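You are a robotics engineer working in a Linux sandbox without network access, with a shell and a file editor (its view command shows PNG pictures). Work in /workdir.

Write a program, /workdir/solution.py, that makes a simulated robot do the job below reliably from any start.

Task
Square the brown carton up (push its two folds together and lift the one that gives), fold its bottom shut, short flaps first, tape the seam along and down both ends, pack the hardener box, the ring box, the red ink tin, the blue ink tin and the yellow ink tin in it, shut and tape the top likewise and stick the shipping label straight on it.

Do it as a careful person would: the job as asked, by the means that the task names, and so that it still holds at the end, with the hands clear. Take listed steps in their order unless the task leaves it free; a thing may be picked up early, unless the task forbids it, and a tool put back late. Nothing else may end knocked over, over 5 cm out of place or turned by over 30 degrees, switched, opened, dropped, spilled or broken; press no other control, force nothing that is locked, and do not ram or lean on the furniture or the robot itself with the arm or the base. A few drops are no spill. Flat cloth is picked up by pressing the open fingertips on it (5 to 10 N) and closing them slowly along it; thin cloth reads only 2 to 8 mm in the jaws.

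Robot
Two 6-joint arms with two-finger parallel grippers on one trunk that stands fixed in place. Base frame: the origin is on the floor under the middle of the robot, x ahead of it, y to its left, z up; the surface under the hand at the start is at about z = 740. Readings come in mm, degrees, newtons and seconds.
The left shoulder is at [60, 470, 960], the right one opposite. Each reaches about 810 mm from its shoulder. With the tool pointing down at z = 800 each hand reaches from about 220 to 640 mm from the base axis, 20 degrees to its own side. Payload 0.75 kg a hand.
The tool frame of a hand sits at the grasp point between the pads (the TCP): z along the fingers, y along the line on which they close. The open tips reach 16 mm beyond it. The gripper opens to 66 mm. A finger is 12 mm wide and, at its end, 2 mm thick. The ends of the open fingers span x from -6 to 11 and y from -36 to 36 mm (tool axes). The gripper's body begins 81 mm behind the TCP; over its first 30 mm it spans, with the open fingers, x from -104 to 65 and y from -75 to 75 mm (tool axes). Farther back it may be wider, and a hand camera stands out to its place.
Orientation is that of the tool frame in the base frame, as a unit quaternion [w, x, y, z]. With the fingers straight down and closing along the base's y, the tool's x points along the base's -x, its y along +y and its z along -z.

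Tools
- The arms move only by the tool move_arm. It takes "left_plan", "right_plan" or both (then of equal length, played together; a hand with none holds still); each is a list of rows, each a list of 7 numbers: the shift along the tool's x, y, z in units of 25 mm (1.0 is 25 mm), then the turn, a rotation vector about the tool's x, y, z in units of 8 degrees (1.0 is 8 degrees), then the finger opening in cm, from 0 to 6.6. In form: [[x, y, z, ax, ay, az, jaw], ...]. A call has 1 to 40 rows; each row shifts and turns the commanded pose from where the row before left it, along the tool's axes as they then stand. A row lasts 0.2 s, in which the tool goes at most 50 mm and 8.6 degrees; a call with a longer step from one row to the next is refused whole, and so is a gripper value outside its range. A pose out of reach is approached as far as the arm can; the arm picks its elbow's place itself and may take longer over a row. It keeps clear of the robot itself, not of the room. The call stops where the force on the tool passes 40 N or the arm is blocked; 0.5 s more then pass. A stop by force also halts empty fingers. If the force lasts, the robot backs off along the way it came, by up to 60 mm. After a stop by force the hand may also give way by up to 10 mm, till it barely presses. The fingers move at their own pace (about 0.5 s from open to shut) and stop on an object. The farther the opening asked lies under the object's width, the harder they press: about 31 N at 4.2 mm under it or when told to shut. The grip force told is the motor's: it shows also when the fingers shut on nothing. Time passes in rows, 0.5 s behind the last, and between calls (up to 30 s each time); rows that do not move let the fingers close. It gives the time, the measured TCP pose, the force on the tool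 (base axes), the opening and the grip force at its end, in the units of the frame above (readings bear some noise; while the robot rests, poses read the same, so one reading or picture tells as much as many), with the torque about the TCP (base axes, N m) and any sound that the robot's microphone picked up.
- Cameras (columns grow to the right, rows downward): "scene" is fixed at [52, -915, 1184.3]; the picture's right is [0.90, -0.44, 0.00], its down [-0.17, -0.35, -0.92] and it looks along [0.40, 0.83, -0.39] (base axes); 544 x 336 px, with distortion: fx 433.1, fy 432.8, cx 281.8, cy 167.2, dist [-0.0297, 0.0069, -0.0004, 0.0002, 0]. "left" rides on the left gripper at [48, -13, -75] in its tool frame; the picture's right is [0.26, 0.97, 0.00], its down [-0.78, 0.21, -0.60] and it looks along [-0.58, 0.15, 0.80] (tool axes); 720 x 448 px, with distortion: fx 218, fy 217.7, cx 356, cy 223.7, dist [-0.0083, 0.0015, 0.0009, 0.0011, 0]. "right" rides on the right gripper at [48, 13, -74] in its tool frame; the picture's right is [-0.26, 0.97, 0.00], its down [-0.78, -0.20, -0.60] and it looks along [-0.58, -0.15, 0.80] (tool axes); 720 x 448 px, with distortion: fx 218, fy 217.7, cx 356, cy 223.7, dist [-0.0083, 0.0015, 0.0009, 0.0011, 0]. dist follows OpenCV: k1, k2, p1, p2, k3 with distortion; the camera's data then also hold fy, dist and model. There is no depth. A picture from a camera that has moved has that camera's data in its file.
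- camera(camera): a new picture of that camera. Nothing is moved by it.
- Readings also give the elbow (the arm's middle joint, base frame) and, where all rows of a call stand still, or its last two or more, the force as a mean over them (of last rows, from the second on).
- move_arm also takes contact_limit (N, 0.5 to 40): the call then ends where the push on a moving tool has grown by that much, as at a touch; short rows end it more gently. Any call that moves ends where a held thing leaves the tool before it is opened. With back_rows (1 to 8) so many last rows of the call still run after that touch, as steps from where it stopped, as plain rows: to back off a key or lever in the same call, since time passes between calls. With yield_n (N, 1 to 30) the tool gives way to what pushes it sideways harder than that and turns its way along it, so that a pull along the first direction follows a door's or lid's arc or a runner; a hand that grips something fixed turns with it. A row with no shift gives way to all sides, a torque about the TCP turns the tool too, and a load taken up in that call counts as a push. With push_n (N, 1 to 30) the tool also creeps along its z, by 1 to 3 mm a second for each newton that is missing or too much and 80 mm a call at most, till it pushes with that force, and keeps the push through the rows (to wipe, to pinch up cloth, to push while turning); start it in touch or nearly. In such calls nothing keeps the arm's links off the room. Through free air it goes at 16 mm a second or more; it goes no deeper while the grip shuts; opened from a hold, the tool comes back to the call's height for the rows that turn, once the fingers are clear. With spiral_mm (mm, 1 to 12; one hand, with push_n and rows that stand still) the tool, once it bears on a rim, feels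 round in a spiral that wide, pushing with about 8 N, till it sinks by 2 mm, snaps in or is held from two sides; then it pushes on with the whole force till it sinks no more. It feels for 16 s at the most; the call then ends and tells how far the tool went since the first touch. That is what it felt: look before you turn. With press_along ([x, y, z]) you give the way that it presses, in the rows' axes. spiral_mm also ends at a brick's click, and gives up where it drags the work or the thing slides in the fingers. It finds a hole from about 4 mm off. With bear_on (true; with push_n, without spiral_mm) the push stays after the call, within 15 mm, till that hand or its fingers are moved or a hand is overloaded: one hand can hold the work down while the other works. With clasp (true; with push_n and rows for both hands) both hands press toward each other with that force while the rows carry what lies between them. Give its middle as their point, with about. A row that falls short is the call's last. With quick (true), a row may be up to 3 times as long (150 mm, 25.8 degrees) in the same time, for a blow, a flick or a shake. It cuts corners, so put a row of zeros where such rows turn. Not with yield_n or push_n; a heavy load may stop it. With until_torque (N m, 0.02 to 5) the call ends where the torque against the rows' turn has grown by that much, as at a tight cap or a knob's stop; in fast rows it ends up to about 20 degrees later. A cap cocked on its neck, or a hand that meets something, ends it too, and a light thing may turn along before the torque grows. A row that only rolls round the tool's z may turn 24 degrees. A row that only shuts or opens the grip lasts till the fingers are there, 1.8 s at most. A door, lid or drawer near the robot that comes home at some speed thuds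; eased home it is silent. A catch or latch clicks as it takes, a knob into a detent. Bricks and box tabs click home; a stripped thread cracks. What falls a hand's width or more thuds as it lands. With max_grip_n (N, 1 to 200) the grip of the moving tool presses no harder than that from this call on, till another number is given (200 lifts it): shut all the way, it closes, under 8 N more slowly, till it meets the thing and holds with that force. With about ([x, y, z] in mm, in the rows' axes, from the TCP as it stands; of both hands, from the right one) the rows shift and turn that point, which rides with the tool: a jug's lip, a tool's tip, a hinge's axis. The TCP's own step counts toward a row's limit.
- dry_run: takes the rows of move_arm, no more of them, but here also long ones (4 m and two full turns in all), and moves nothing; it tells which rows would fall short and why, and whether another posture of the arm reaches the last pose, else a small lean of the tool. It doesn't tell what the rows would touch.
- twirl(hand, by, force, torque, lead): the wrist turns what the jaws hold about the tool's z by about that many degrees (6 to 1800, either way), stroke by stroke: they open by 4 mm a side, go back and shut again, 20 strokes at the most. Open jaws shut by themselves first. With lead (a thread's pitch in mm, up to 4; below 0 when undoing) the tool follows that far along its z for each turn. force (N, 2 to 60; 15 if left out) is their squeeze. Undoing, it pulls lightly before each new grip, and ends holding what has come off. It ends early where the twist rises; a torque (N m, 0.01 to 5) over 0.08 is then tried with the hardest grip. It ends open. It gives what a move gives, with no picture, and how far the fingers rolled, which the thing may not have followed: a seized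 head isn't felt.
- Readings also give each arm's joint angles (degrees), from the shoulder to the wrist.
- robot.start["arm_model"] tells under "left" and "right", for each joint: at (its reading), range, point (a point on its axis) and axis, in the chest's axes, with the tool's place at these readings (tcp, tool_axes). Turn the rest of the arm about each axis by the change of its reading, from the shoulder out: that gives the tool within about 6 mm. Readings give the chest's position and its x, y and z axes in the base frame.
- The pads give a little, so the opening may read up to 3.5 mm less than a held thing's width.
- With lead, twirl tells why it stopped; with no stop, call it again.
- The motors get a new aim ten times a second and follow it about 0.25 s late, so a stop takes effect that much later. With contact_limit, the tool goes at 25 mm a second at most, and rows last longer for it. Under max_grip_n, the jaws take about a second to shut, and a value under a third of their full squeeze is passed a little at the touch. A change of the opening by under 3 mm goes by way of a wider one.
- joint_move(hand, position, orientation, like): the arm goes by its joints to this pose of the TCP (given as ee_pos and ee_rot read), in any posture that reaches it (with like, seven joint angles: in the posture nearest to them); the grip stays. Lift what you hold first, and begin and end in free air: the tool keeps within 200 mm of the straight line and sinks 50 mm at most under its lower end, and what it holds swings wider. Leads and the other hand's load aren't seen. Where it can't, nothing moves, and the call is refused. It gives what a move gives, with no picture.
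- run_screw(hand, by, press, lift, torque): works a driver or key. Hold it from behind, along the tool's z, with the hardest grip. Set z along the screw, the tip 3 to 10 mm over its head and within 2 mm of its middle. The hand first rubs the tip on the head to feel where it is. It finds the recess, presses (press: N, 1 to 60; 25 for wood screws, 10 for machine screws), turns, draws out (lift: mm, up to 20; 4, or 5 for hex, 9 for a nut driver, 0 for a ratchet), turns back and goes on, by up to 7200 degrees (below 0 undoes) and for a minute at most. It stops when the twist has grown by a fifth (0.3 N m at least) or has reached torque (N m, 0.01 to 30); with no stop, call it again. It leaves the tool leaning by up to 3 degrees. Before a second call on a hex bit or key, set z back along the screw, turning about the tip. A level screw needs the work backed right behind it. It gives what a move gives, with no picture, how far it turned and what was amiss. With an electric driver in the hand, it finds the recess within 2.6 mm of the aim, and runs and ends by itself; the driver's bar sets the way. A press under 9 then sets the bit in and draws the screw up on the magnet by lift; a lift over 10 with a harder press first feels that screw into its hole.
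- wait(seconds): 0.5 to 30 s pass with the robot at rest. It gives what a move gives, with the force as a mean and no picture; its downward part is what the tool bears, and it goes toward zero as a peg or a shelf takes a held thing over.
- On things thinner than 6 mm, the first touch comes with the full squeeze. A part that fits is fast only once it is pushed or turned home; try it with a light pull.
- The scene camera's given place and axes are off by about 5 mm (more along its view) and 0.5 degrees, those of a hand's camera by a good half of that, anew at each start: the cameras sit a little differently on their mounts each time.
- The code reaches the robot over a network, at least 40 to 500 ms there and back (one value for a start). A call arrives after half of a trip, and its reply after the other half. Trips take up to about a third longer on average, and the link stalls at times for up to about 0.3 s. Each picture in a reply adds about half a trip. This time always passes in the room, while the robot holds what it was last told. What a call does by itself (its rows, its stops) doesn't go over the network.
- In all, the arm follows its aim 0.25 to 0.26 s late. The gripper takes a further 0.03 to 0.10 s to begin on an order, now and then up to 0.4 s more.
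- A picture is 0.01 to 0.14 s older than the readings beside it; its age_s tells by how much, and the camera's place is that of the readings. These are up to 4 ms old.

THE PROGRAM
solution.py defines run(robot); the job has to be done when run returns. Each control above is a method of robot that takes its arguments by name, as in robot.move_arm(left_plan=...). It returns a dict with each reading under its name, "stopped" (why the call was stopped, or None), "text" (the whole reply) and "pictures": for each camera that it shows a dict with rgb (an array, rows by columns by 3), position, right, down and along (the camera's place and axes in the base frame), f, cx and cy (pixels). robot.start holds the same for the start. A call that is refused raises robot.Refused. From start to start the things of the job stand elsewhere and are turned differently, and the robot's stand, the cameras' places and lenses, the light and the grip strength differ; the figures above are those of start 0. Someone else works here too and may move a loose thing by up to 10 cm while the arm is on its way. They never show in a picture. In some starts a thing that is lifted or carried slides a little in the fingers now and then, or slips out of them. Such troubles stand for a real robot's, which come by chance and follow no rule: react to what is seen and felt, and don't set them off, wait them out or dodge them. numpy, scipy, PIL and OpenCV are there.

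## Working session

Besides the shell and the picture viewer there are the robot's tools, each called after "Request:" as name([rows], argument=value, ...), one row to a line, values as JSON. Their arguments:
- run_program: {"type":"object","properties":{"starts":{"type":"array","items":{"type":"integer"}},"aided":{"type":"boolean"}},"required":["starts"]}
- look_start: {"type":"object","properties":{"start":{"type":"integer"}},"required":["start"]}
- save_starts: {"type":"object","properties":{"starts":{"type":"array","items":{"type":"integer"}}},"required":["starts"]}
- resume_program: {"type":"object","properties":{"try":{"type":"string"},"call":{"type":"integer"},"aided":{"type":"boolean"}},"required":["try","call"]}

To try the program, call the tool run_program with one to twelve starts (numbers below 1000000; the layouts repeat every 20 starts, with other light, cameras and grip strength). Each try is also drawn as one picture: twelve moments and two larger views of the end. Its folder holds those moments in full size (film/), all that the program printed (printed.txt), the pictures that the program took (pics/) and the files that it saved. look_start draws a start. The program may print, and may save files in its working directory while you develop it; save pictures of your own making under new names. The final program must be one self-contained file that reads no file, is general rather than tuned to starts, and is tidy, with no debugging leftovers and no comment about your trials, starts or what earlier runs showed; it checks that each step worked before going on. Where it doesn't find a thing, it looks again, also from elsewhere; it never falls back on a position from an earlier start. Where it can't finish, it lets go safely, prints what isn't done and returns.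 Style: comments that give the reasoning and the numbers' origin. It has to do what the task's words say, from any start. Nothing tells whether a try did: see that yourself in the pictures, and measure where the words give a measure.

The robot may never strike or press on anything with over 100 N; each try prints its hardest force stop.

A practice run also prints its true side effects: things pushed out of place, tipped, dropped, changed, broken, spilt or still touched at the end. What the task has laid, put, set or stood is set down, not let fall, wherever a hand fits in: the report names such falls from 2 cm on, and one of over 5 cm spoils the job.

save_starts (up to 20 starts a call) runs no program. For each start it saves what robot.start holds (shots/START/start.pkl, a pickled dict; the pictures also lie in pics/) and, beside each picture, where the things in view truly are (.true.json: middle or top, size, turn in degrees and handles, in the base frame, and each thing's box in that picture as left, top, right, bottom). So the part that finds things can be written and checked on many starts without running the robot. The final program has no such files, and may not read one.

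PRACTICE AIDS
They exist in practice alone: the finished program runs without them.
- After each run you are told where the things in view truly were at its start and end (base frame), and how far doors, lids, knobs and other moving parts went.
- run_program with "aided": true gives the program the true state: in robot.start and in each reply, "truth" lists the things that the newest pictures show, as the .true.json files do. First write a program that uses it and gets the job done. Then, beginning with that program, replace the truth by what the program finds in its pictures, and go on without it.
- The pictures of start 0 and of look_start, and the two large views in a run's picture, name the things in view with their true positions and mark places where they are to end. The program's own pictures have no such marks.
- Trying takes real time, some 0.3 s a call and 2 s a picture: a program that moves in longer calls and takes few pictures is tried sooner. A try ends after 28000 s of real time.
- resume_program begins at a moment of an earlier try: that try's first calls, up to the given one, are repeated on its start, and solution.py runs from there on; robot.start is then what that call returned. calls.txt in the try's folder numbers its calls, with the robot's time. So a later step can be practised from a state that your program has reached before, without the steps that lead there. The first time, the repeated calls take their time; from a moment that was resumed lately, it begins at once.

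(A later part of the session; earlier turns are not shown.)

```bash
cd /workdir && ls -la . src exp tools tmp runs && cat build.sh
```

```text
.:
total 76
drwxr-xr-x 11 agent agent  4096 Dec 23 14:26 .
drwxr-xr-x 22 root  root   4096 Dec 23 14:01 ..
drwxr-xr-x  2 agent agent  4096 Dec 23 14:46 __pycache__
-rwxr-xr-x  1 agent agent   222 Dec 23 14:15 build.sh
drwxr-xr-x  2 agent agent  4096 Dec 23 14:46 exp
drwxr-xr-x  2 agent agent  4096 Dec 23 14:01 pics
drwxr-xr-x 12 agent agent  4096 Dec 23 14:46 runs
drwxr-xr-x 22 agent agent  4096 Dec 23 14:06 shots
-rw-r--r--  1 agent agent 22855 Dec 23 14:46 solution.py
drwxr-xr-x  2 agent agent  4096 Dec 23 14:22 src
drwxr-xr-x  3 agent agent  4096 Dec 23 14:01 start0
drwxr-xr-x  2 agent agent  4096 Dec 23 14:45 tmp
drwxr-xr-x  2 agent agent  4096 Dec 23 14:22 tools

exp:
total 36
drwxr-xr-x  2 agent agent 4096 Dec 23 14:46 .
drwxr-xr-x 11 agent agent 4096 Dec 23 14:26 ..
-rw-r--r--  1 agent agent 1381 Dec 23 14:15 e1.py
-rw-r--r--  1 agent agent 1924 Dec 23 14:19 e2.py
-rw-r--r--  1 agent agent 1319 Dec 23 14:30 e3.py
-rw-r--r--  1 agent agent 1596 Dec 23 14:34 e4.py
-rw-r--r--  1 agent agent 1599 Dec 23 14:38 e5.py
-rw-r--r--  1 agent agent  821 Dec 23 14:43 e6.py
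-rw-r--r--  1 agent agent 1246 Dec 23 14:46 e7.py

runs:
total 48
drwxr-xr-x 12 agent agent 4096 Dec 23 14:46 .
drwxr-xr-x 11 agent agent 4096 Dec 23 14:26 ..
drwxr-xr-x  3 agent agent 4096 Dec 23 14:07 002_start1
drwxr-xr-x  4 agent agent 4096 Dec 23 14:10 003_start0
drwxr-xr-x  4 agent agent 4096 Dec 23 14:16 004_start0
drwxr-xr-x  4 agent agent 4096 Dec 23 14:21 005_start0
drwxr-xr-x  4 agent agent 4096 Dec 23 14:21 005_start4
drwxr-xr-x  4 agent agent 4096 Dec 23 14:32 006_start4
drwxr-xr-x  4 agent agent 4096 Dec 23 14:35 007_start4
drwxr-xr-x  4 agent agent 4096 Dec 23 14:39 008_start4
drwxr-xr-x  4 agent agent 4096 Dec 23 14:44 009_start4
drwxr-xr-x  4 agent agent 4096 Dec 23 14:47 010_start4

src:
total 40
drwxr-xr-x  2 agent agent 4096 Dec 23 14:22 .
drwxr-xr-x 11 agent agent 4096 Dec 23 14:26 ..
-rw-r--r--  1 agent agent 5371 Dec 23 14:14 a_geom.py
-rw-r--r--  1 agent agent 9094 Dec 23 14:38 b_robot.py
-rw-r--r--  1 agent agent 2747 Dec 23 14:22 c_view.py
-rw-r--r--  1 agent agent 4397 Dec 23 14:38 dev.py

tmp:
total 7380
drwxr-xr-x  2 agent agent    4096 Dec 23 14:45 .
drwxr-xr-x 11 agent agent    4096 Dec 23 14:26 ..
-rw-r--r--  1 agent agent    1423 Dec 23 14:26 cal.py
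-rw-r--r--  1 agent agent  375480 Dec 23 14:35 g003.png
-rw-r--r--  1 agent agent  378728 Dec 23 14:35 g005.png
-rw-r--r--  1 agent agent  376684 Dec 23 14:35 g007.png
-rw-r--r--  1 agent agent     409 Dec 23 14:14 k.py
-rw-r--r--  1 agent agent     563 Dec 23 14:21 k2.py
-rw-r--r--  1 agent agent     976 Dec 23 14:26 k3.py
-rw-r--r--  1 agent agent     543 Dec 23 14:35 k4.py
-rw-r--r--  1 agent agent 1397160 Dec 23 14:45 m.png
-rw-r--r--  1 agent agent  514451 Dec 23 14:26 pnp.pkl
-rw-r--r--  1 agent agent    2807 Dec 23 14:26 pnp.py
-rw-r--r--  1 agent agent    1118 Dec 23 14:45 reach.py
-rw-r--r--  1 agent agent    1066 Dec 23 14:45 rect.py
-rw-r--r--  1 agent agent 2220015 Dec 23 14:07 sc0.png
-rw-r--r--  1 agent agent 2237329 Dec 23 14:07 sc1.png
-rw-r--r--  1 agent agent     805 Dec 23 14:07 sum.py

tools:
total 16
drwxr-xr-x  2 agent agent 4096 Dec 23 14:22 .
drwxr-xr-x 11 agent agent 4096 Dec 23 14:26 ..
-rw-r--r--  1 agent agent  954 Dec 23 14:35 lib.py
-rwxr-xr-x  1 agent agent  840 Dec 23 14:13 mont.py
#!/bin/bash
# build.sh exp/foo.py : library parts + dev wrapper + experiment -> solution.py
cd /workdir; cat src/[a-c]_*.py $(ls src/[d-y]_*.py 2>/dev/null) src/dev.py "$@" > solution.py; python3 -m py_compile solution.py
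```

```bash
cd /workdir && cat src/a_geom.py src/b_robot.py
```

```text
import cv2
import numpy as np
from scipy.optimize import least_squares
from scipy.spatial.transform import Rotation

# ----------------------------------------------------------------------------------------------
# Geometry. Lengths are in mm, angles in degrees, in the robot's base frame unless said otherwise.
# ----------------------------------------------------------------------------------------------

X, Y, Z = np.eye(3)
TABLE = 740.0


def vec(*numbers):
    return np.array(numbers, float)


def unit(v):
    v = np.asarray(v, float)
    return v / np.linalg.norm(v)


def rot(axis, degrees):
    return Rotation.from_rotvec(unit(axis) * np.radians(degrees)).as_matrix()


def rotvec(R):
    return np.degrees(Rotation.from_matrix(R).as_rotvec())


def from_rotvec(degrees):
    return Rotation.from_rotvec(np.radians(degrees)).as_matrix()


def cos(degrees):
    return np.cos(np.radians(degrees))


def sin(degrees):
    return np.sin(np.radians(degrees))


def atan2(y, x):
    return np.degrees(np.arctan2(y, x))


def rot_x(a):
    c, s = cos(a), sin(a)
    return np.array([[1, 0, 0], [0, c, -s], [0, s, c]])


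def rot_y(a):
    c, s = cos(a), sin(a)
    return np.array([[c, 0, s], [0, 1, 0], [-s, 0, c]])


def rot_z(a):
    c, s = cos(a), sin(a)
    return np.array([[c, -s, 0], [s, c, 0], [0, 0, 1]])


def wrap(degrees, period=360.0):
    return (degrees + period / 2) % period - period / 2


def heading(degrees):
    return vec(cos(degrees), sin(degrees), 0)


def axes(z, x):
    """The orientation whose z is `z` and whose x lies as near to `x` as it can."""
    z = unit(z)
    x = unit(np.asarray(x, float) - z * np.dot(x, z))
    return np.column_stack([x, np.cross(z, x), z])


class Pose:
    """A rigid frame: position p and rotation matrix R."""

    def __init__(self, p=(0, 0, 0), R=np.eye(3)):
        self.p = np.array(p, float)
        self.R = np.array(R, float)

    def __matmul__(self, other):
        if isinstance(other, Pose):
            return Pose(self.p + self.R @ other.p, self.R @ other.R)
        return np.asarray(other, float) @ self.R.T + self.p

    def inv(self):
        return Pose(-self.R.T @ self.p, self.R.T)

    def moved(self, shift):
        return Pose(self.p + shift, self.R)

    def ahead(self, mm):
        """Shifted along its own z: for a tool, along the fingers."""
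        return Pose(self.p + mm * self.R[:, 2], self.R)

    def turned(self, R, about=None):
        about = self.p if about is None else about
        return Pose(about + R @ (self.p - about), R @ self.R)

    def toward(self, other, part):
        return Pose(self.p + part * (other.p - self.p),
                    self.R @ from_rotvec(part * rotvec(self.R.T @ other.R)))

    @property
    def yaw(self):
        return atan2(self.R[1, 0], self.R[0, 0])


# Link lengths and joint ranges, as robot.start["arm_model"] gives them (its third joint is rigid).
UPPER_ARM = vec(59.55, 0, 300)
FOREARM = 300.0
HAND = 199.8
JOINT_MIN = vec(-175, -104, 2, -175, -105, -175)
JOINT_MAX = vec(175, 70, 178, 175, 126, 175)
SHOULDER = {"left": vec(60, 470, 960), "right": vec(60, -470, 960)}
MIRROR = {"left": -1.0, "right": 1.0}


def chain(side, q):
    """Tool pose, and a point on each joint's axis with that axis, at joint angles q."""
    s = MIRROR[side]
    R0 = rot_z(s * q[0])
    R1 = R0 @ rot_y(q[1])
    R2 = R1 @ rot_y(q[2])
    R3 = R2 @ rot_z(s * q[3])
    R5 = R3 @ rot_y(q[4]) @ rot_z(s * q[5])
    elbow = SHOULDER[side] + R1 @ UPPER_ARM
    wrist = elbow + FOREARM * R2[:, 2]
    points = np.array([SHOULDER[side], SHOULDER[side], elbow, wrist, wrist, wrist])
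    joint_axes = np.array([s * Z, R0[:, 1], R0[:, 1], s * R2[:, 2], R3[:, 1], s * R5[:, 2]])
    return Pose(wrist + HAND * R5[:, 2], R5), points, joint_axes


def forward(side, q):
    return chain(side, q)[0]


def jacobian(side, q):
    """Rows: the TCP's velocity (m) and spin per radian of each joint."""
    tool, points, joint_axes = chain(side, q)
    return np.vstack([np.cross(joint_axes, (tool.p - points) / 1000).T, joint_axes.T])


def inverse(side, pose, near=None):
    """Joint angles for a tool pose, elbow up. Of the two wrist postures it gives the one nearest
    to `near`, or the one with the wrist bent forward. Out of reach, the arm is stretched."""
    s = MIRROR[side]
    w = pose.p - HAND * pose.R[:, 2] - SHOULDER[side]
    bearing = atan2(w[1], w[0])
    upper, offset = np.linalg.norm(UPPER_ARM), atan2(UPPER_ARM[0], UPPER_ARM[2])
    bend = np.degrees(np.arccos(np.clip(
        (w @ w - upper ** 2 - FOREARM ** 2) / (2 * upper * FOREARM), -1, 1)))
    lean = atan2(np.hypot(w[0], w[1]), w[2]) - atan2(FOREARM * sin(bend), upper + FOREARM * cos(bend))
    arm = [s * bearing, lean - offset, bend + offset]
    M = (rot_z(bearing) @ rot_y(lean + bend)).T @ pose.R
    roll, pitch = atan2(M[1, 2], M[0, 2]), atan2(np.hypot(M[0, 2], M[1, 2]), M[2, 2])
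    spin = atan2(M[2, 1], -M[2, 0])
    postures = [vec(*arm, s * roll, pitch, s * spin),
                vec(*arm, wrap(s * roll + 180), -pitch, wrap(s * spin + 180))]
    if near is None:
        return postures[0]
    return min(postures, key=lambda q: np.abs(wrap(q - near)).sum())


def joint_margin(q):
    """Degrees to the nearest joint limit; the elbow's is where the arm is stretched (11.2)."""
    return min((q - JOINT_MIN).min(), (JOINT_MAX - q).min(), q[2] - 12.0)


# ----------------------------------------------------------------------------------------------
# The arms
# ----------------------------------------------------------------------------------------------

SIDES = ("left", "right")
OPEN = 66.0
TIP = 16.0                      # the fingertips lie this far beyond the TCP
DOWN = axes(-Z, -X)

# A joint stops short of its command by its friction (degrees, from command minus reading in slow
# free moves); the two lifting joints also hang a little below it.
FRICTION = vec(0.22, 0.6, 0.52, 0.15, 0.12, 0.35)
DROOP = vec(0, -0.2, -0.1, 0, 0, 0)
# Degrees that a joint gives per N m (command minus reading against the force, pushing on things).
COMPLIANCE = vec(0.75, 0.28, 0.25, 0.55, 0.33, 3.0)


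class Trouble(Exception):
    """A step could not be done."""


def gravity_torques(side, q):
    """N m about each joint from the weight of three links of about 0.8 kg."""
    tool, points, joint_axes = chain(side, q)
    shoulder, elbow, wrist = points[1:4]
    middles = [(1, shoulder + 0.72 * (elbow - shoulder)), (2, elbow + 0.62 * (wrist - elbow)),
               (5, wrist + 0.5 * (tool.p - wrist))]
    torques = np.zeros(6)
    for last, middle in middles:
        about = (np.cross((middle - points) / 1000, -8.0 * Z) * joint_axes).sum(1)
        torques[:last + 1] += about[:last + 1]
    return torques


class Arm:
    """One arm. `pose` and `goal` are where the tool truly is and is meant to be; `aim` is the
    pose that the robot has been commanded, which leads the goal by the friction and by `bias`."""

    def __init__(self, side, reply):
        self.side = side
        self.offsets = np.zeros(6)          # true joint angle minus reading
        self.sag = np.zeros(6)              # the same, per N m of the arm's weight
        self.mount = Pose()                 # the camera's true pose in its told one
        self.bias = np.zeros(6)
        self.lead = np.zeros(6)
        self.touch_point = TIP * Z          # where the tool touches the work (tool frame)
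        self.load, self.load_point = 0.0, np.zeros(3)
        self.jaw = OPEN
        self.read(reply)
        self.restart()

    def read(self, reply):
        s = self.side
        self.q = np.delete(np.array(reply[s + "_joint angles"], float), 2)
        self.force = np.array(reply.get(s + "_mean force", reply[s + "_wrist_force"]), float)
        self.width = reply[s + "_width"]

    def restart(self):
        """After a stop the robot takes the measured pose as its command."""
        self.goal_q = self.q.copy()
        self.push = np.zeros(3)
        self.aim = forward(self.side, self.q)

    def error(self, q):
        return self.offsets + self.sag * gravity_torques(self.side, q)

    @property
    def pose(self):
        return forward(self.side, self.q + self.error(self.q))

    @property
    def goal(self):
        return forward(self.side, self.goal_q + self.error(self.goal_q))

    def joints_for(self, pose, near=None):
        q = inverse(self.side, pose, near)
        return q - self.error(q)

    def give(self, q, force, at):
        """How far the joints give when the tool's point `at` pushes with a force."""
        lever = forward(self.side, q).R @ at / 1000
        return COMPLIANCE * (jacobian(self.side, q).T @ np.r_[force, np.cross(lever, force)])

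    def row_to(self, q, push):
        """The row that takes the command on to joint angles q, pushing with a force."""
        self.lead = np.clip(self.lead + 4 * (q - self.goal_q), -FRICTION, FRICTION)
        self.goal_q, self.push = q, push
        ahead = (self.lead + DROOP + self.bias + self.give(q, push, self.touch_point)
                 + self.give(q, self.load * Z, self.load_point))
        step = self.aim.inv() @ forward(self.side, q + ahead)
        step = Pose().toward(step, 1 / max(1, np.linalg.norm(step.p) / 49, np.linalg.norm(rotvec(step.R)) / 8.5))
        self.aim = self.aim @ step
        return [*map(float, step.p / 25), *map(float, rotvec(step.R) / 8), self.jaw / 10]


class Press(Pose):
    """A goal at which the tool also pushes with a force (N, base axes)."""

    def __init__(self, pose, force):
        super().__init__(pose.p, pose.R)
        self.force = np.array(force, float)


class Swing:
    """A goal that is reached by turning the joints evenly, not along a straight line."""

    def __init__(self, pose, near=None):
        self.pose, self.near = pose, near


class Rig:
    def __init__(self, robot):
        self.robot = robot
        self.arms = {side: Arm(side, robot.start) for side in SIDES}
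        self.left, self.right = self.arms["left"], self.arms["right"]

    def leg(self, arm, q, goal, count):
        """Joint angles of `count` rows from q to a goal."""
        parts = np.arange(1, count + 1) / count
        if isinstance(goal, Swing):
            end = arm.joints_for(goal.pose, goal.near)
            return [q + part * (end - q) for part in parts]
        start, track = forward(arm.side, q + arm.error(q)), []
        for part in parts:
            q = arm.joints_for(start.toward(goal, part), q)
            track.append(q)
        return track

    def move(self, left=None, right=None, step=36.0, turn=6.5, **options):
        """Take one or both hands through their goals together, by at most `step` mm and `turn`
        degrees a row (the rest up to the robot's 50 mm and 8.6 degrees is for the friction lead).
        Gives the reason if the robot stopped on the way."""
        ways = {self.arms[s]: w if isinstance(w, list) else [w]
                for s, w in zip(SIDES, (left, right)) if w is not None}
        tracks = {arm: [(arm.goal_q, arm.push)] for arm in ways}
        for k in range(max(map(len, ways.values()))):
            goals = {arm: way[min(k, len(way) - 1)] for arm, way in ways.items()}
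            pushes = {arm: getattr(goal, "force", np.zeros(3)) for arm, goal in goals.items()}
            count = int(1 + max(np.linalg.norm(pushes[arm] - tracks[arm][-1][1]) for arm in ways) // 5)
            while True:
                legs = {arm: self.leg(arm, tracks[arm][-1][0], goals[arm], count) for arm in ways}
                excess = 0.0
                for arm, leg in legs.items():
                    poses = [forward(arm.side, q) for q in [tracks[arm][-1][0]] + leg]
                    for a, b in zip(poses, poses[1:]):
                        excess = max(excess, np.linalg.norm(b.p - a.p) / step,
                                     np.linalg.norm(rotvec(a.R.T @ b.R)) / turn)
                if excess <= 1.02:
                    break
                count = max(count + 1, int(count * excess))
            for arm, leg in legs.items():
                tracks[arm] += zip(leg, np.linspace(tracks[arm][-1][1], pushes[arm], count + 1)[1:])
        for arm, track in tracks.items():
            worst = min((q for q, _ in track[1:]), key=joint_margin)
            if joint_margin(worst) < 0.5:
                raise Trouble(f"the {arm.side} arm does not reach {forward(arm.side, worst).p.round()} ({worst.round()})")
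        for first in range(1, len(next(iter(tracks.values()))), 40):
            stopped = self.send({arm: track[first:first + 40] for arm, track in tracks.items()}, options)
            if stopped:
                return stopped
        return None

    def send(self, tracks, options):
        plans = {arm.side + "_plan": [arm.row_to(*row) for row in track] for arm, track in tracks.items()}
        reply = self.robot.move_arm(**plans, **options)
        for arm in self.arms.values():
            arm.read(reply)
        stopped = reply["stopped"] or ("out of reach" if "out of reach" in reply["text"] else None)
        if stopped:
            for arm in self.arms.values():
                arm.restart()
        return stopped

    def stay(self, arm, rows=1, **options):
        return self.send({arm: [(arm.goal_q, arm.push)] * rows}, options)

    def settle(self, *arms, within=2.0, tries=2):
        """In free air: make up for what the joints still lack of their goal."""
        for _ in range(tries):
            off = [arm for arm in arms if np.linalg.norm(arm.pose.p - arm.goal.p) > within
                   or np.abs(arm.q - arm.goal_q).max() > 0.4 * within]
            if not off:
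                return
            tracks = {}
            for arm in off:
                lack = arm.goal_q - arm.q
                arm.bias += 0.6 * np.clip(lack, -4, 4)
                tracks[arm] = [(arm.q + lack / 2, arm.push), (arm.goal_q, arm.push)]
                arm.goal_q = arm.q
            self.send(tracks, {})

    def grip(self, arm, opening, **options):
        arm.jaw = opening
        self.stay(arm, **options)
        return arm.width

    def look(self, camera):
        view = View(self.robot.camera(camera=camera)["pictures"][camera])
        if camera in self.arms:
            arm = self.arms[camera]
            view.arm, view.q, view.opening = arm, arm.q, arm.width
            view.on_tool = forward(camera, arm.q).inv() @ view.pose
            view.pose = arm.pose @ view.on_tool @ arm.mount
        return view
```

```bash
cd /workdir && cat src/c_view.py src/dev.py exp/e5.py exp/e7.py tools/lib.py tools/mont.py
```

```text
# ----------------------------------------------------------------------------------------------
# Pictures
# ----------------------------------------------------------------------------------------------

class View:
    """One picture with its lens and the pose of its camera (x right, y down, z along)."""

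    def __init__(self, picture):
        self.rgb = np.ascontiguousarray(picture["rgb"])
        self.height, self.width = self.rgb.shape[:2]
        self.focal = vec(picture["f"], picture.get("fy", picture["f"]))
        self.centre = vec(picture["cx"], picture["cy"])
        self.dist = np.array(picture.get("dist", np.zeros(5)), float)
        self.pose = Pose(picture["position"], axes(picture["along"], picture["right"]))

    def project(self, points, pose=None):
        """Pixels of base-frame points. Points behind the camera land far outside the picture."""
        c = (pose or self.pose).inv() @ np.asarray(points, float)
        xy = np.clip(c[..., :2] / np.maximum(c[..., 2:], 1e-3), -20, 20)
        x, y = xy[..., 0], xy[..., 1]
        k1, k2, p1, p2, k3 = self.dist
        r2 = np.minimum(x * x + y * y, 5.0)
        gain = 1 + r2 * (k1 + r2 * (k2 + r2 * k3))
        bent = np.stack([x * gain + 2 * p1 * x * y + p2 * (r2 + 2 * x * x),
                         y * gain + p1 * (r2 + 2 * y * y) + 2 * p2 * x * y], -1)
        return np.where(c[..., 2:] > 1, bent * self.focal + self.centre, -1e4)

    def rays(self, pixels, pose=None):
        K = np.array([[self.focal[0], 0, self.centre[0]], [0, self.focal[1], self.centre[1]], [0, 0, 1]])
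        xy = cv2.undistortPoints(np.asarray(pixels, float).reshape(-1, 1, 2), K, self.dist)[:, 0]
        return np.column_stack([xy, np.ones(len(xy))]) @ (pose or self.pose).R.T

    def on_plane(self, pixels, point, normal=Z, pose=None):
        """Where the rays through pixels meet a plane."""
        rays, eye = self.rays(pixels, pose), (pose or self.pose).p
        return eye + rays * ((point - eye) @ normal / (rays @ normal))[:, None]

    def at_height(self, pixels, z, pose=None):
        return self.on_plane(pixels, z * Z, Z, pose)

    def inside(self, pixels, margin=2):
        return ((pixels[..., 0] >= margin) & (pixels[..., 0] < self.width - 1 - margin)
                & (pixels[..., 1] >= margin) & (pixels[..., 1] < self.height - 1 - margin))


def sample(image, pixels):
    """The image's values at pixels (any shape x 2), interpolated."""
    flat = np.asarray(pixels, np.float32).reshape(-1, 2)
    parts = [cv2.remap(image, flat[i:i + 30000, None], None, cv2.INTER_LINEAR,
                       borderMode=cv2.BORDER_REPLICATE) for i in range(0, len(flat), 30000)]
    return np.concatenate(parts).reshape(pixels.shape[:-1] + image.shape[2:])


import pickle as _pk, time as _tm
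class Logged:
    """Development wrapper: logs every call."""
    def __init__(self, robot, base=0):
        self._r=robot; self.start=robot.start; self.Refused=robot.Refused; self.n=base; self.log=[]; self.truth={}
        self._take(robot.start); self.last=robot.start; self.t0=_tm.time()
    def _take(self,r):
        self.fresh=r.get('truth',[])
        for t in self.fresh:
            self.truth[t['name']]=t
    def note(self,rig):
        self.log[-1]['aim']={s:(a.aim.p.copy(),a.aim.R.copy()) for s,a in rig.arms.items()}
    def __getattr__(self,name):
        f=getattr(self._r,name)
        def call(**kw):
            self.n+=1
            r=f(**kw); self._take(r); self.last=r
            e={k:v for k,v in r.items() if k!='pictures'}
            e['pictures']={}
            for c,p in r.get('pictures',{}).items():
                fn=f'c{self.n:03d}_{c}.png'; cv2.imwrite(fn,p['rgb'][:,:,::-1])
                e['pictures'][c]={**{k:v for k,v in p.items() if k!='rgb'},'file':fn}
            self.log.append(dict(n=self.n,call=name,kw=kw,reply=e,wall=_tm.time()-self.t0))
            if r.get('stopped'): print(f'[{self.n}] stopped:',r['stopped'])
            for k in r:
                if 'sound' in k or 'hear' in k: print(f'[{self.n}]',k,r[k])
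            return r
        return call
    def dump(self):
        _pk.dump(dict(start={k:v for k,v in self.start.items()},log=self.log),open('log.pkl','wb'))
np.set_printoptions(precision=1,suppress=True,linewidth=200)

CAL4={'left':([-1.0,-0.84,1.86,2.85,-1.09,1.3],[0,0.02,-0.21,0.6,0.02,0],[1.6,3.06,-2.2],[-0.05,0.15,0.06]),
      'right':([0.92,-0.8,0.72,-1.19,-2.05,-0.19],[0,0.11,-0.08,1.05,0.15,0],[-1.39,-3.04,-0.14],[-0.22,0.16,0.14])}
def set_cal(rig,cal):
    for s,(o,g,p,r) in cal.items():
        a=rig.arms[s]; a.offsets=vec(*o); a.sag=vec(*g); a.mount=Pose(p,from_rotvec(r))
def checkpoint(rig,name,extra=None):
    r=rig.robot
    if r.log and r.log[-1]['call']!='move_arm': rig.stay(rig.left)
    def enc(o):
        if isinstance(o,Rig): return ('RIG',)
        if isinstance(o,Arm): return ('ARM',o.side)
        if isinstance(o,View): return None
        if isinstance(o,dict): return {k:enc(v) for k,v in o.items()}
        if isinstance(o,list): return [enc(v) for v in o]
        if type(o).__name__ in globals() and hasattr(o,'__dict__'): return ('OBJ',type(o).__name__,enc(o.__dict__))
        return o
    _pk.dump(dict(n=r.n,arms={s:enc(a.__dict__) for s,a in rig.arms.items()},truth=r.truth,extra=enc(extra)),open(f'ck_{name}.pkl','wb'))
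    print(f'CHECKPOINT {name} call {r.n} t={r.last.get("time")}')
def restore(robot,path):
    d=_pk.load(open('/workdir/runs/'+path,'rb'))
    robot=Logged(robot,d['n']); robot.truth={**d['truth'],**robot.truth}; rig=Rig(robot)
    def dec(o):
        if isinstance(o,tuple) and len(o) and isinstance(o[0],str):
            if o[0]=='RIG': return rig
            if o[0]=='ARM': return rig.arms[o[1]]
            if o[0]=='OBJ':
                x=object.__new__(globals()[o[1]]); x.__dict__.update(dec(o[2])); return x
        if isinstance(o,dict): return {k:dec(v) for k,v in o.items()}
        if isinstance(o,list): return [dec(v) for v in o]
        return o
    for s,a in rig.arms.items(): a.__dict__.update(dec(d['arms'][s]))
    return rig,dec(d['extra'])
def tell(rig,tag='',cam=None):
    r=rig.robot
    if cam:
        for c in cam.split(): rig.look(c)
    T=r.truth; fresh={t['name'] for t in r.fresh}
    s=f'[{r.n}] {tag}:'
    for a in rig.arms.values(): s+=f' {a.side[0].upper()} err{a.pose.p-a.goal.p} F{a.force.round()} w{a.width:.0f}'
    def now(n):
        n='brown carton '+n
        return ('%.0f'%T[n]['now']+('' if n in fresh else '?')) if n in T else '-'
    if 'brown carton' in T:
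        c=T['brown carton']; s+=f" | C{[int(v) for v in c['centre']]}{'' if 'brown carton' in fresh else '?'} y{c['yaw']:.0f} t{c['tilt']}"
        s+=' W '+now('left wall')+'/'+now('right wall')+' B '+' '.join(now(k+' bottom flap') for k in ('left','right','front','back'))+' T '+' '.join(now(k+' top flap') for k in ('left','right','front','back'))
    print(s)
def run(robot):
    if RESUME: rig,st=restore(robot,RESUME)
    else: rig,st=Rig(Logged(robot)),{}
    try: main(rig,st)
    except Exception:
        import traceback; print(traceback.format_exc()[-900:])
    finally: rig.robot.dump()
RESUME=None

def tip(p,R): return Pose(p,R).ahead(-TIP)
def corner(p,R): return Pose(p-R@vec(-6,0,16),R)
def main(rig,st):
    set_cal(rig,CAL4); L,R=rig.left,rig.right
    ang=lambda: rig.robot.truth['brown carton left wall']['now']
    al,ar=22,8
    t=rig.robot.truth['brown carton']; C=Pose([*t['centre'][:2],740],rot_z(t['yaw'])); u=C.R[:,0]
    RL=axes(-Z*cos(al)+u*sin(al),-u); RR=axes(-Z*cos(ar)-u*sin(ar),u)
    pl=C@vec(-116,0,5); pr=C@vec(280,0,4)
    rig.move(left=Swing(corner(pl+Z*50,RL)),right=Swing(corner(pr+Z*50,RR)))
    rig.move(left=corner(pl+Z*20,RL),right=corner(pr+Z*20,RR),step=15); rig.settle(L,R)
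    rig.move(left=corner(pl,RL),right=corner(pr,RR),step=6)
    checkpoint(rig,'down')
    PL=corner(C@vec(-110,0,4.5),RL); PR=corner(C@vec(271,0,4),RR)
    rig.move(left=Press(PL,3*u-Z),right=Press(PR,-3*u),step=4); tell(rig,'touch','scene')
    for F in (10,15,20,25,29):
        rig.move(left=Press(PL,F*u-Z),right=Press(PR,-F*u)); tell(rig,f'F{F}','scene')
        rig.move(right=Press(PR.moved(14*Z),-F*u),step=4); tell(rig,f'  lift','scene')
        if ang()>5: break
        rig.move(right=Press(PR,-F*u),step=4)
    checkpoint(rig,'start')
    for a,F in ((12,F),(20,F*.7),(30,10),(45,8),(60,6),(75,5),(90,5)):
        ar=8+a*0.3; RR=axes(-Z*cos(ar)-u*sin(ar),u)
        h=vec(220+160*cos(a),0,160*sin(a)); d=C.R@unit(h)
        PR=corner(C@(h+vec(-110+1+3.5*sin(a),0,3.5-5)),RR)
        rig.move(left=Press(PL,F*u*(d@u)-Z),right=Press(PR,-F*d),step=8); tell(rig,f'a{a}','scene')
    checkpoint(rig,'up')
    rig.move(right=PR.moved(u*50),step=8); tell(rig,'back','scene right')

def tip(p,R): return Pose(p,R).ahead(-TIP)
def gun(p,l,phi):
    xg=-(l*cos(phi)+Z*sin(phi)); n=np.cross(l,-Z)
    return Pose(p,axes(n,xg))
def main(rig,st):
    set_cal(rig,CAL4); L,R=rig.left,rig.right
    G=Pose([409,-526,769],rot_z(10))@Pose([141.5,-50.5,0])
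    grasp=Pose([-203,33.5,-7],axes(-Z,X)); P=G@grasp; print(R.joints_for(P))
    rig.move(right=Swing(P.moved(Z*70))); rig.settle(R); rig.look('right')
    R.jaw=50; rig.move(right=P,step=12); rig.settle(R); rig.look('right'); rig.grip(R,0); tell(rig,'grip','right')
    print(rig.robot.truth['red tape gun'])
    rig.move(right=P.moved(Z*80),step=10); r=rig.robot.wait(seconds=1); print(r['right_mean force'],r['right_torque'],R.goal_q-R.q); tell(rig,'lift','right scene')
    print(rig.robot.truth['red tape gun'])
    checkpoint(rig,'lift')
    l=heading(115); p0=vec(420,-330,764.5)
    d=heading(-60); RL=axes(-Z*cos(30)+d*sin(30),-d); PL=tip(vec(300,-70,754),RL)
    rig.move(right=[P.moved(Z*200),Swing(gun(p0+Z*60,l,60)@grasp)],left=Swing(PL.moved(Z*60)))
    rig.move(left=[PL,Press(PL,-5*Z)],step=10)
    print(R.goal_q-R.q); tell(rig,'hover','left right scene'); print(rig.robot.truth['red tape gun'],(R.pose@grasp.inv())@vec(-141.5,50.5,0))
    checkpoint(rig,'hover')
import pickle,sys,glob,json,os
for _f in sorted(glob.glob('/workdir/src/[a-y]_*.py')): exec(compile(open(_f).read(),_f,'exec'))
np.set_printoptions(precision=1,suppress=True,linewidth=200)
def load(run):
    d=pickle.load(open(run+'/log.pkl','rb'))
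    return d['start'],d['log']
def pic(run,e):
    (c,p),=e['reply']['pictures'].items()
    return c,dict(p,rgb=cv2.imread(run+'/'+p['file'])[:,:,::-1])
def aims(st,L):
    """yield (entry, {side:(q,q_aim)}) for the move calls of a whole (not resumed) run"""
    A={s:forward(s,np.delete(st[s+'_joint angles'],2)) for s in SIDES}
    for e in L:
        if e['call']!='move_arm': continue
        r=e['reply'];o={}
        for s in SIDES:
            q=np.delete(r[s+'_joint angles'],2)
            for row in e['kw'].get(s+'_plan',[]): A[s]=A[s]@Pose(vec(*row[:3])*25,from_rotvec(vec(*row[3:6])*8))
            if r['stopped']: A[s]=forward(s,q)
            o[s]=(q,inverse(s,A[s],q))
        yield e,o
#!/usr/bin/env python3
"""mont.py out cols scale files...  (file may be name:x0,y0,x1,y1 for a crop; suffix @r rotates 180)"""
import sys,os
from PIL import Image,ImageDraw
out,cols,sc=sys.argv[1],int(sys.argv[2]),float(sys.argv[3])
ims=[]
for f in sys.argv[4:]:
    rot=f.endswith('@r'); f=f[:-2] if rot else f
    crop=None
    if ':' in f: f,c=f.split(':'); crop=tuple(map(int,c.split(',')))
    im=Image.open(f).convert('RGB')
    if crop: im=im.crop(crop)
    if rot: im=im.rotate(180)
    im=im.resize((int(im.width*sc),int(im.height*sc)),Image.LANCZOS)
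    ImageDraw.Draw(im).text((3,3),os.path.basename(f)[:-4],fill=(255,255,0))
    ims.append(im)
w=max(i.width for i in ims);h=max(i.height for i in ims)
M=Image.new('RGB',(w*cols,h*((len(ims)+cols-1)//cols)))
for k,i in enumerate(ims): M.paste(i,(k%cols*w,k//cols*h))
M.save(out)
```

```bash
cd /workdir && ls runs/010_start4 runs/010_start4/film && cat runs/010_start4/printed.txt && cat runs/010_start4/calls.txt | head -30; cd runs/010_start4; python3 ../../tools/mont.py ../../tmp/m.png 2 1 c0*_right.png c0*_left.png c0*_scene.png
```

```text
runs/010_start4:
c004_right.png
c008_right.png
c010_right.png
c013_right.png
c014_scene.png
c019_left.png
c020_right.png
c021_scene.png
calls.txt
ck_hover.pkl
ck_lift.pkl
film
film.png
log.pkl
pics
printed.txt
solution.py

runs/010_start4/film:
00_0s.png
01_6s.png
02_6s.png
03_11s.png
04_17s.png
05_17s.png
06_18s.png
07_18s.png
08_27s.png
09_32s.png
10_32s.png
11_33s.png
[-16.9  19.6 130.6   1.2  31.4 154.2]
[10] grip: L err[-0.2  0.3  0. ] F[-0.  1.  0.] w66 R err[-0.9  0.6 -0.1] F[ 1.  1. -1.] w22 | C[380, -120, 742] y-90 t0 W 2?/2 B 0? -0 0? 0 T 0? -0 0? 0
{'name': 'red tape gun', 'centre': [409.0, -527.0, 769.0], 'size': [307.0, 125.0, 58.0], 'yaw': 11.0, 'tilt': 0, 'foot_top_z': [740.0, 798.0], 'handles': [[320.0, -562.0, 769.0]]}
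[0.38, 0.37, -6.46] [-0.14, 0.13, 0.03] [ 0.5 -0.2 -0.3  0.1  0.   0.6]
[14] lift: L err[-0.5  0.5  0. ] F[-0. -0.  0.] w66 R err[-3.1 -2.1 -2.3] F[ 1.  0. -8.] w22 | C[380, -120, 742] y-90 t0 W 2?/2 B 0 -0 0? 0 T 0? -0? 0? 0
{'name': 'red tape gun', 'centre': [407.0, -530.0, 822.0], 'size': [307.0, 125.0, 58.0], 'yaw': 10.0, 'tilt': 23, 'foot_top_z': [736.0, 909.0], 'handles': [[325.0, -563.0, 858.0]]}
CHECKPOINT lift call 15 t=18.5
[ 0.1  0.1 -0.3  1.1  0.6 -1.2]
[21] hover: L err[-1.4  0.2 -1.1] F[-3.  6. 10.] w66 R err[-2.3  2.1 -2.7] F[ 1. -0. -1.] w22 | C[380, -120, 742] y-90 t0 W 2/2? B 0 -0? -0 0 T 0 -0? 0 0?
{'name': 'red tape gun', 'centre': [449.0, -277.0, 975.0], 'size': [307.0, 125.0, 58.0], 'yaw': 2.0, 'tilt': 130, 'foot_top_z': [836.0, 1114.0], 'handles': [[367.0, -266.0, 1022.0]]} [ 406.4 -303.1  969.2]
CHECKPOINT hover call 22 t=32.5
1 6.1 s move_arm
2 7.1 s move_arm
3 8.2 s move_arm
4 8.3 s camera
5 10.2 s move_arm
6 11.2 s move_arm
7 12.2 s move_arm
8 12.3 s camera
9 13.4 s move_arm
10 13.5 s camera
11 15.8 s move_arm
12 17.4 s wait
13 17.4 s camera
14 17.6 s camera
15 18.5 s move_arm
16 27.1 s move_arm
17 29.0 s move_arm
18 31.2 s move_arm
19 31.3 s camera
20 31.4 s camera
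21 31.6 s camera
22 32.5 s move_arm
```

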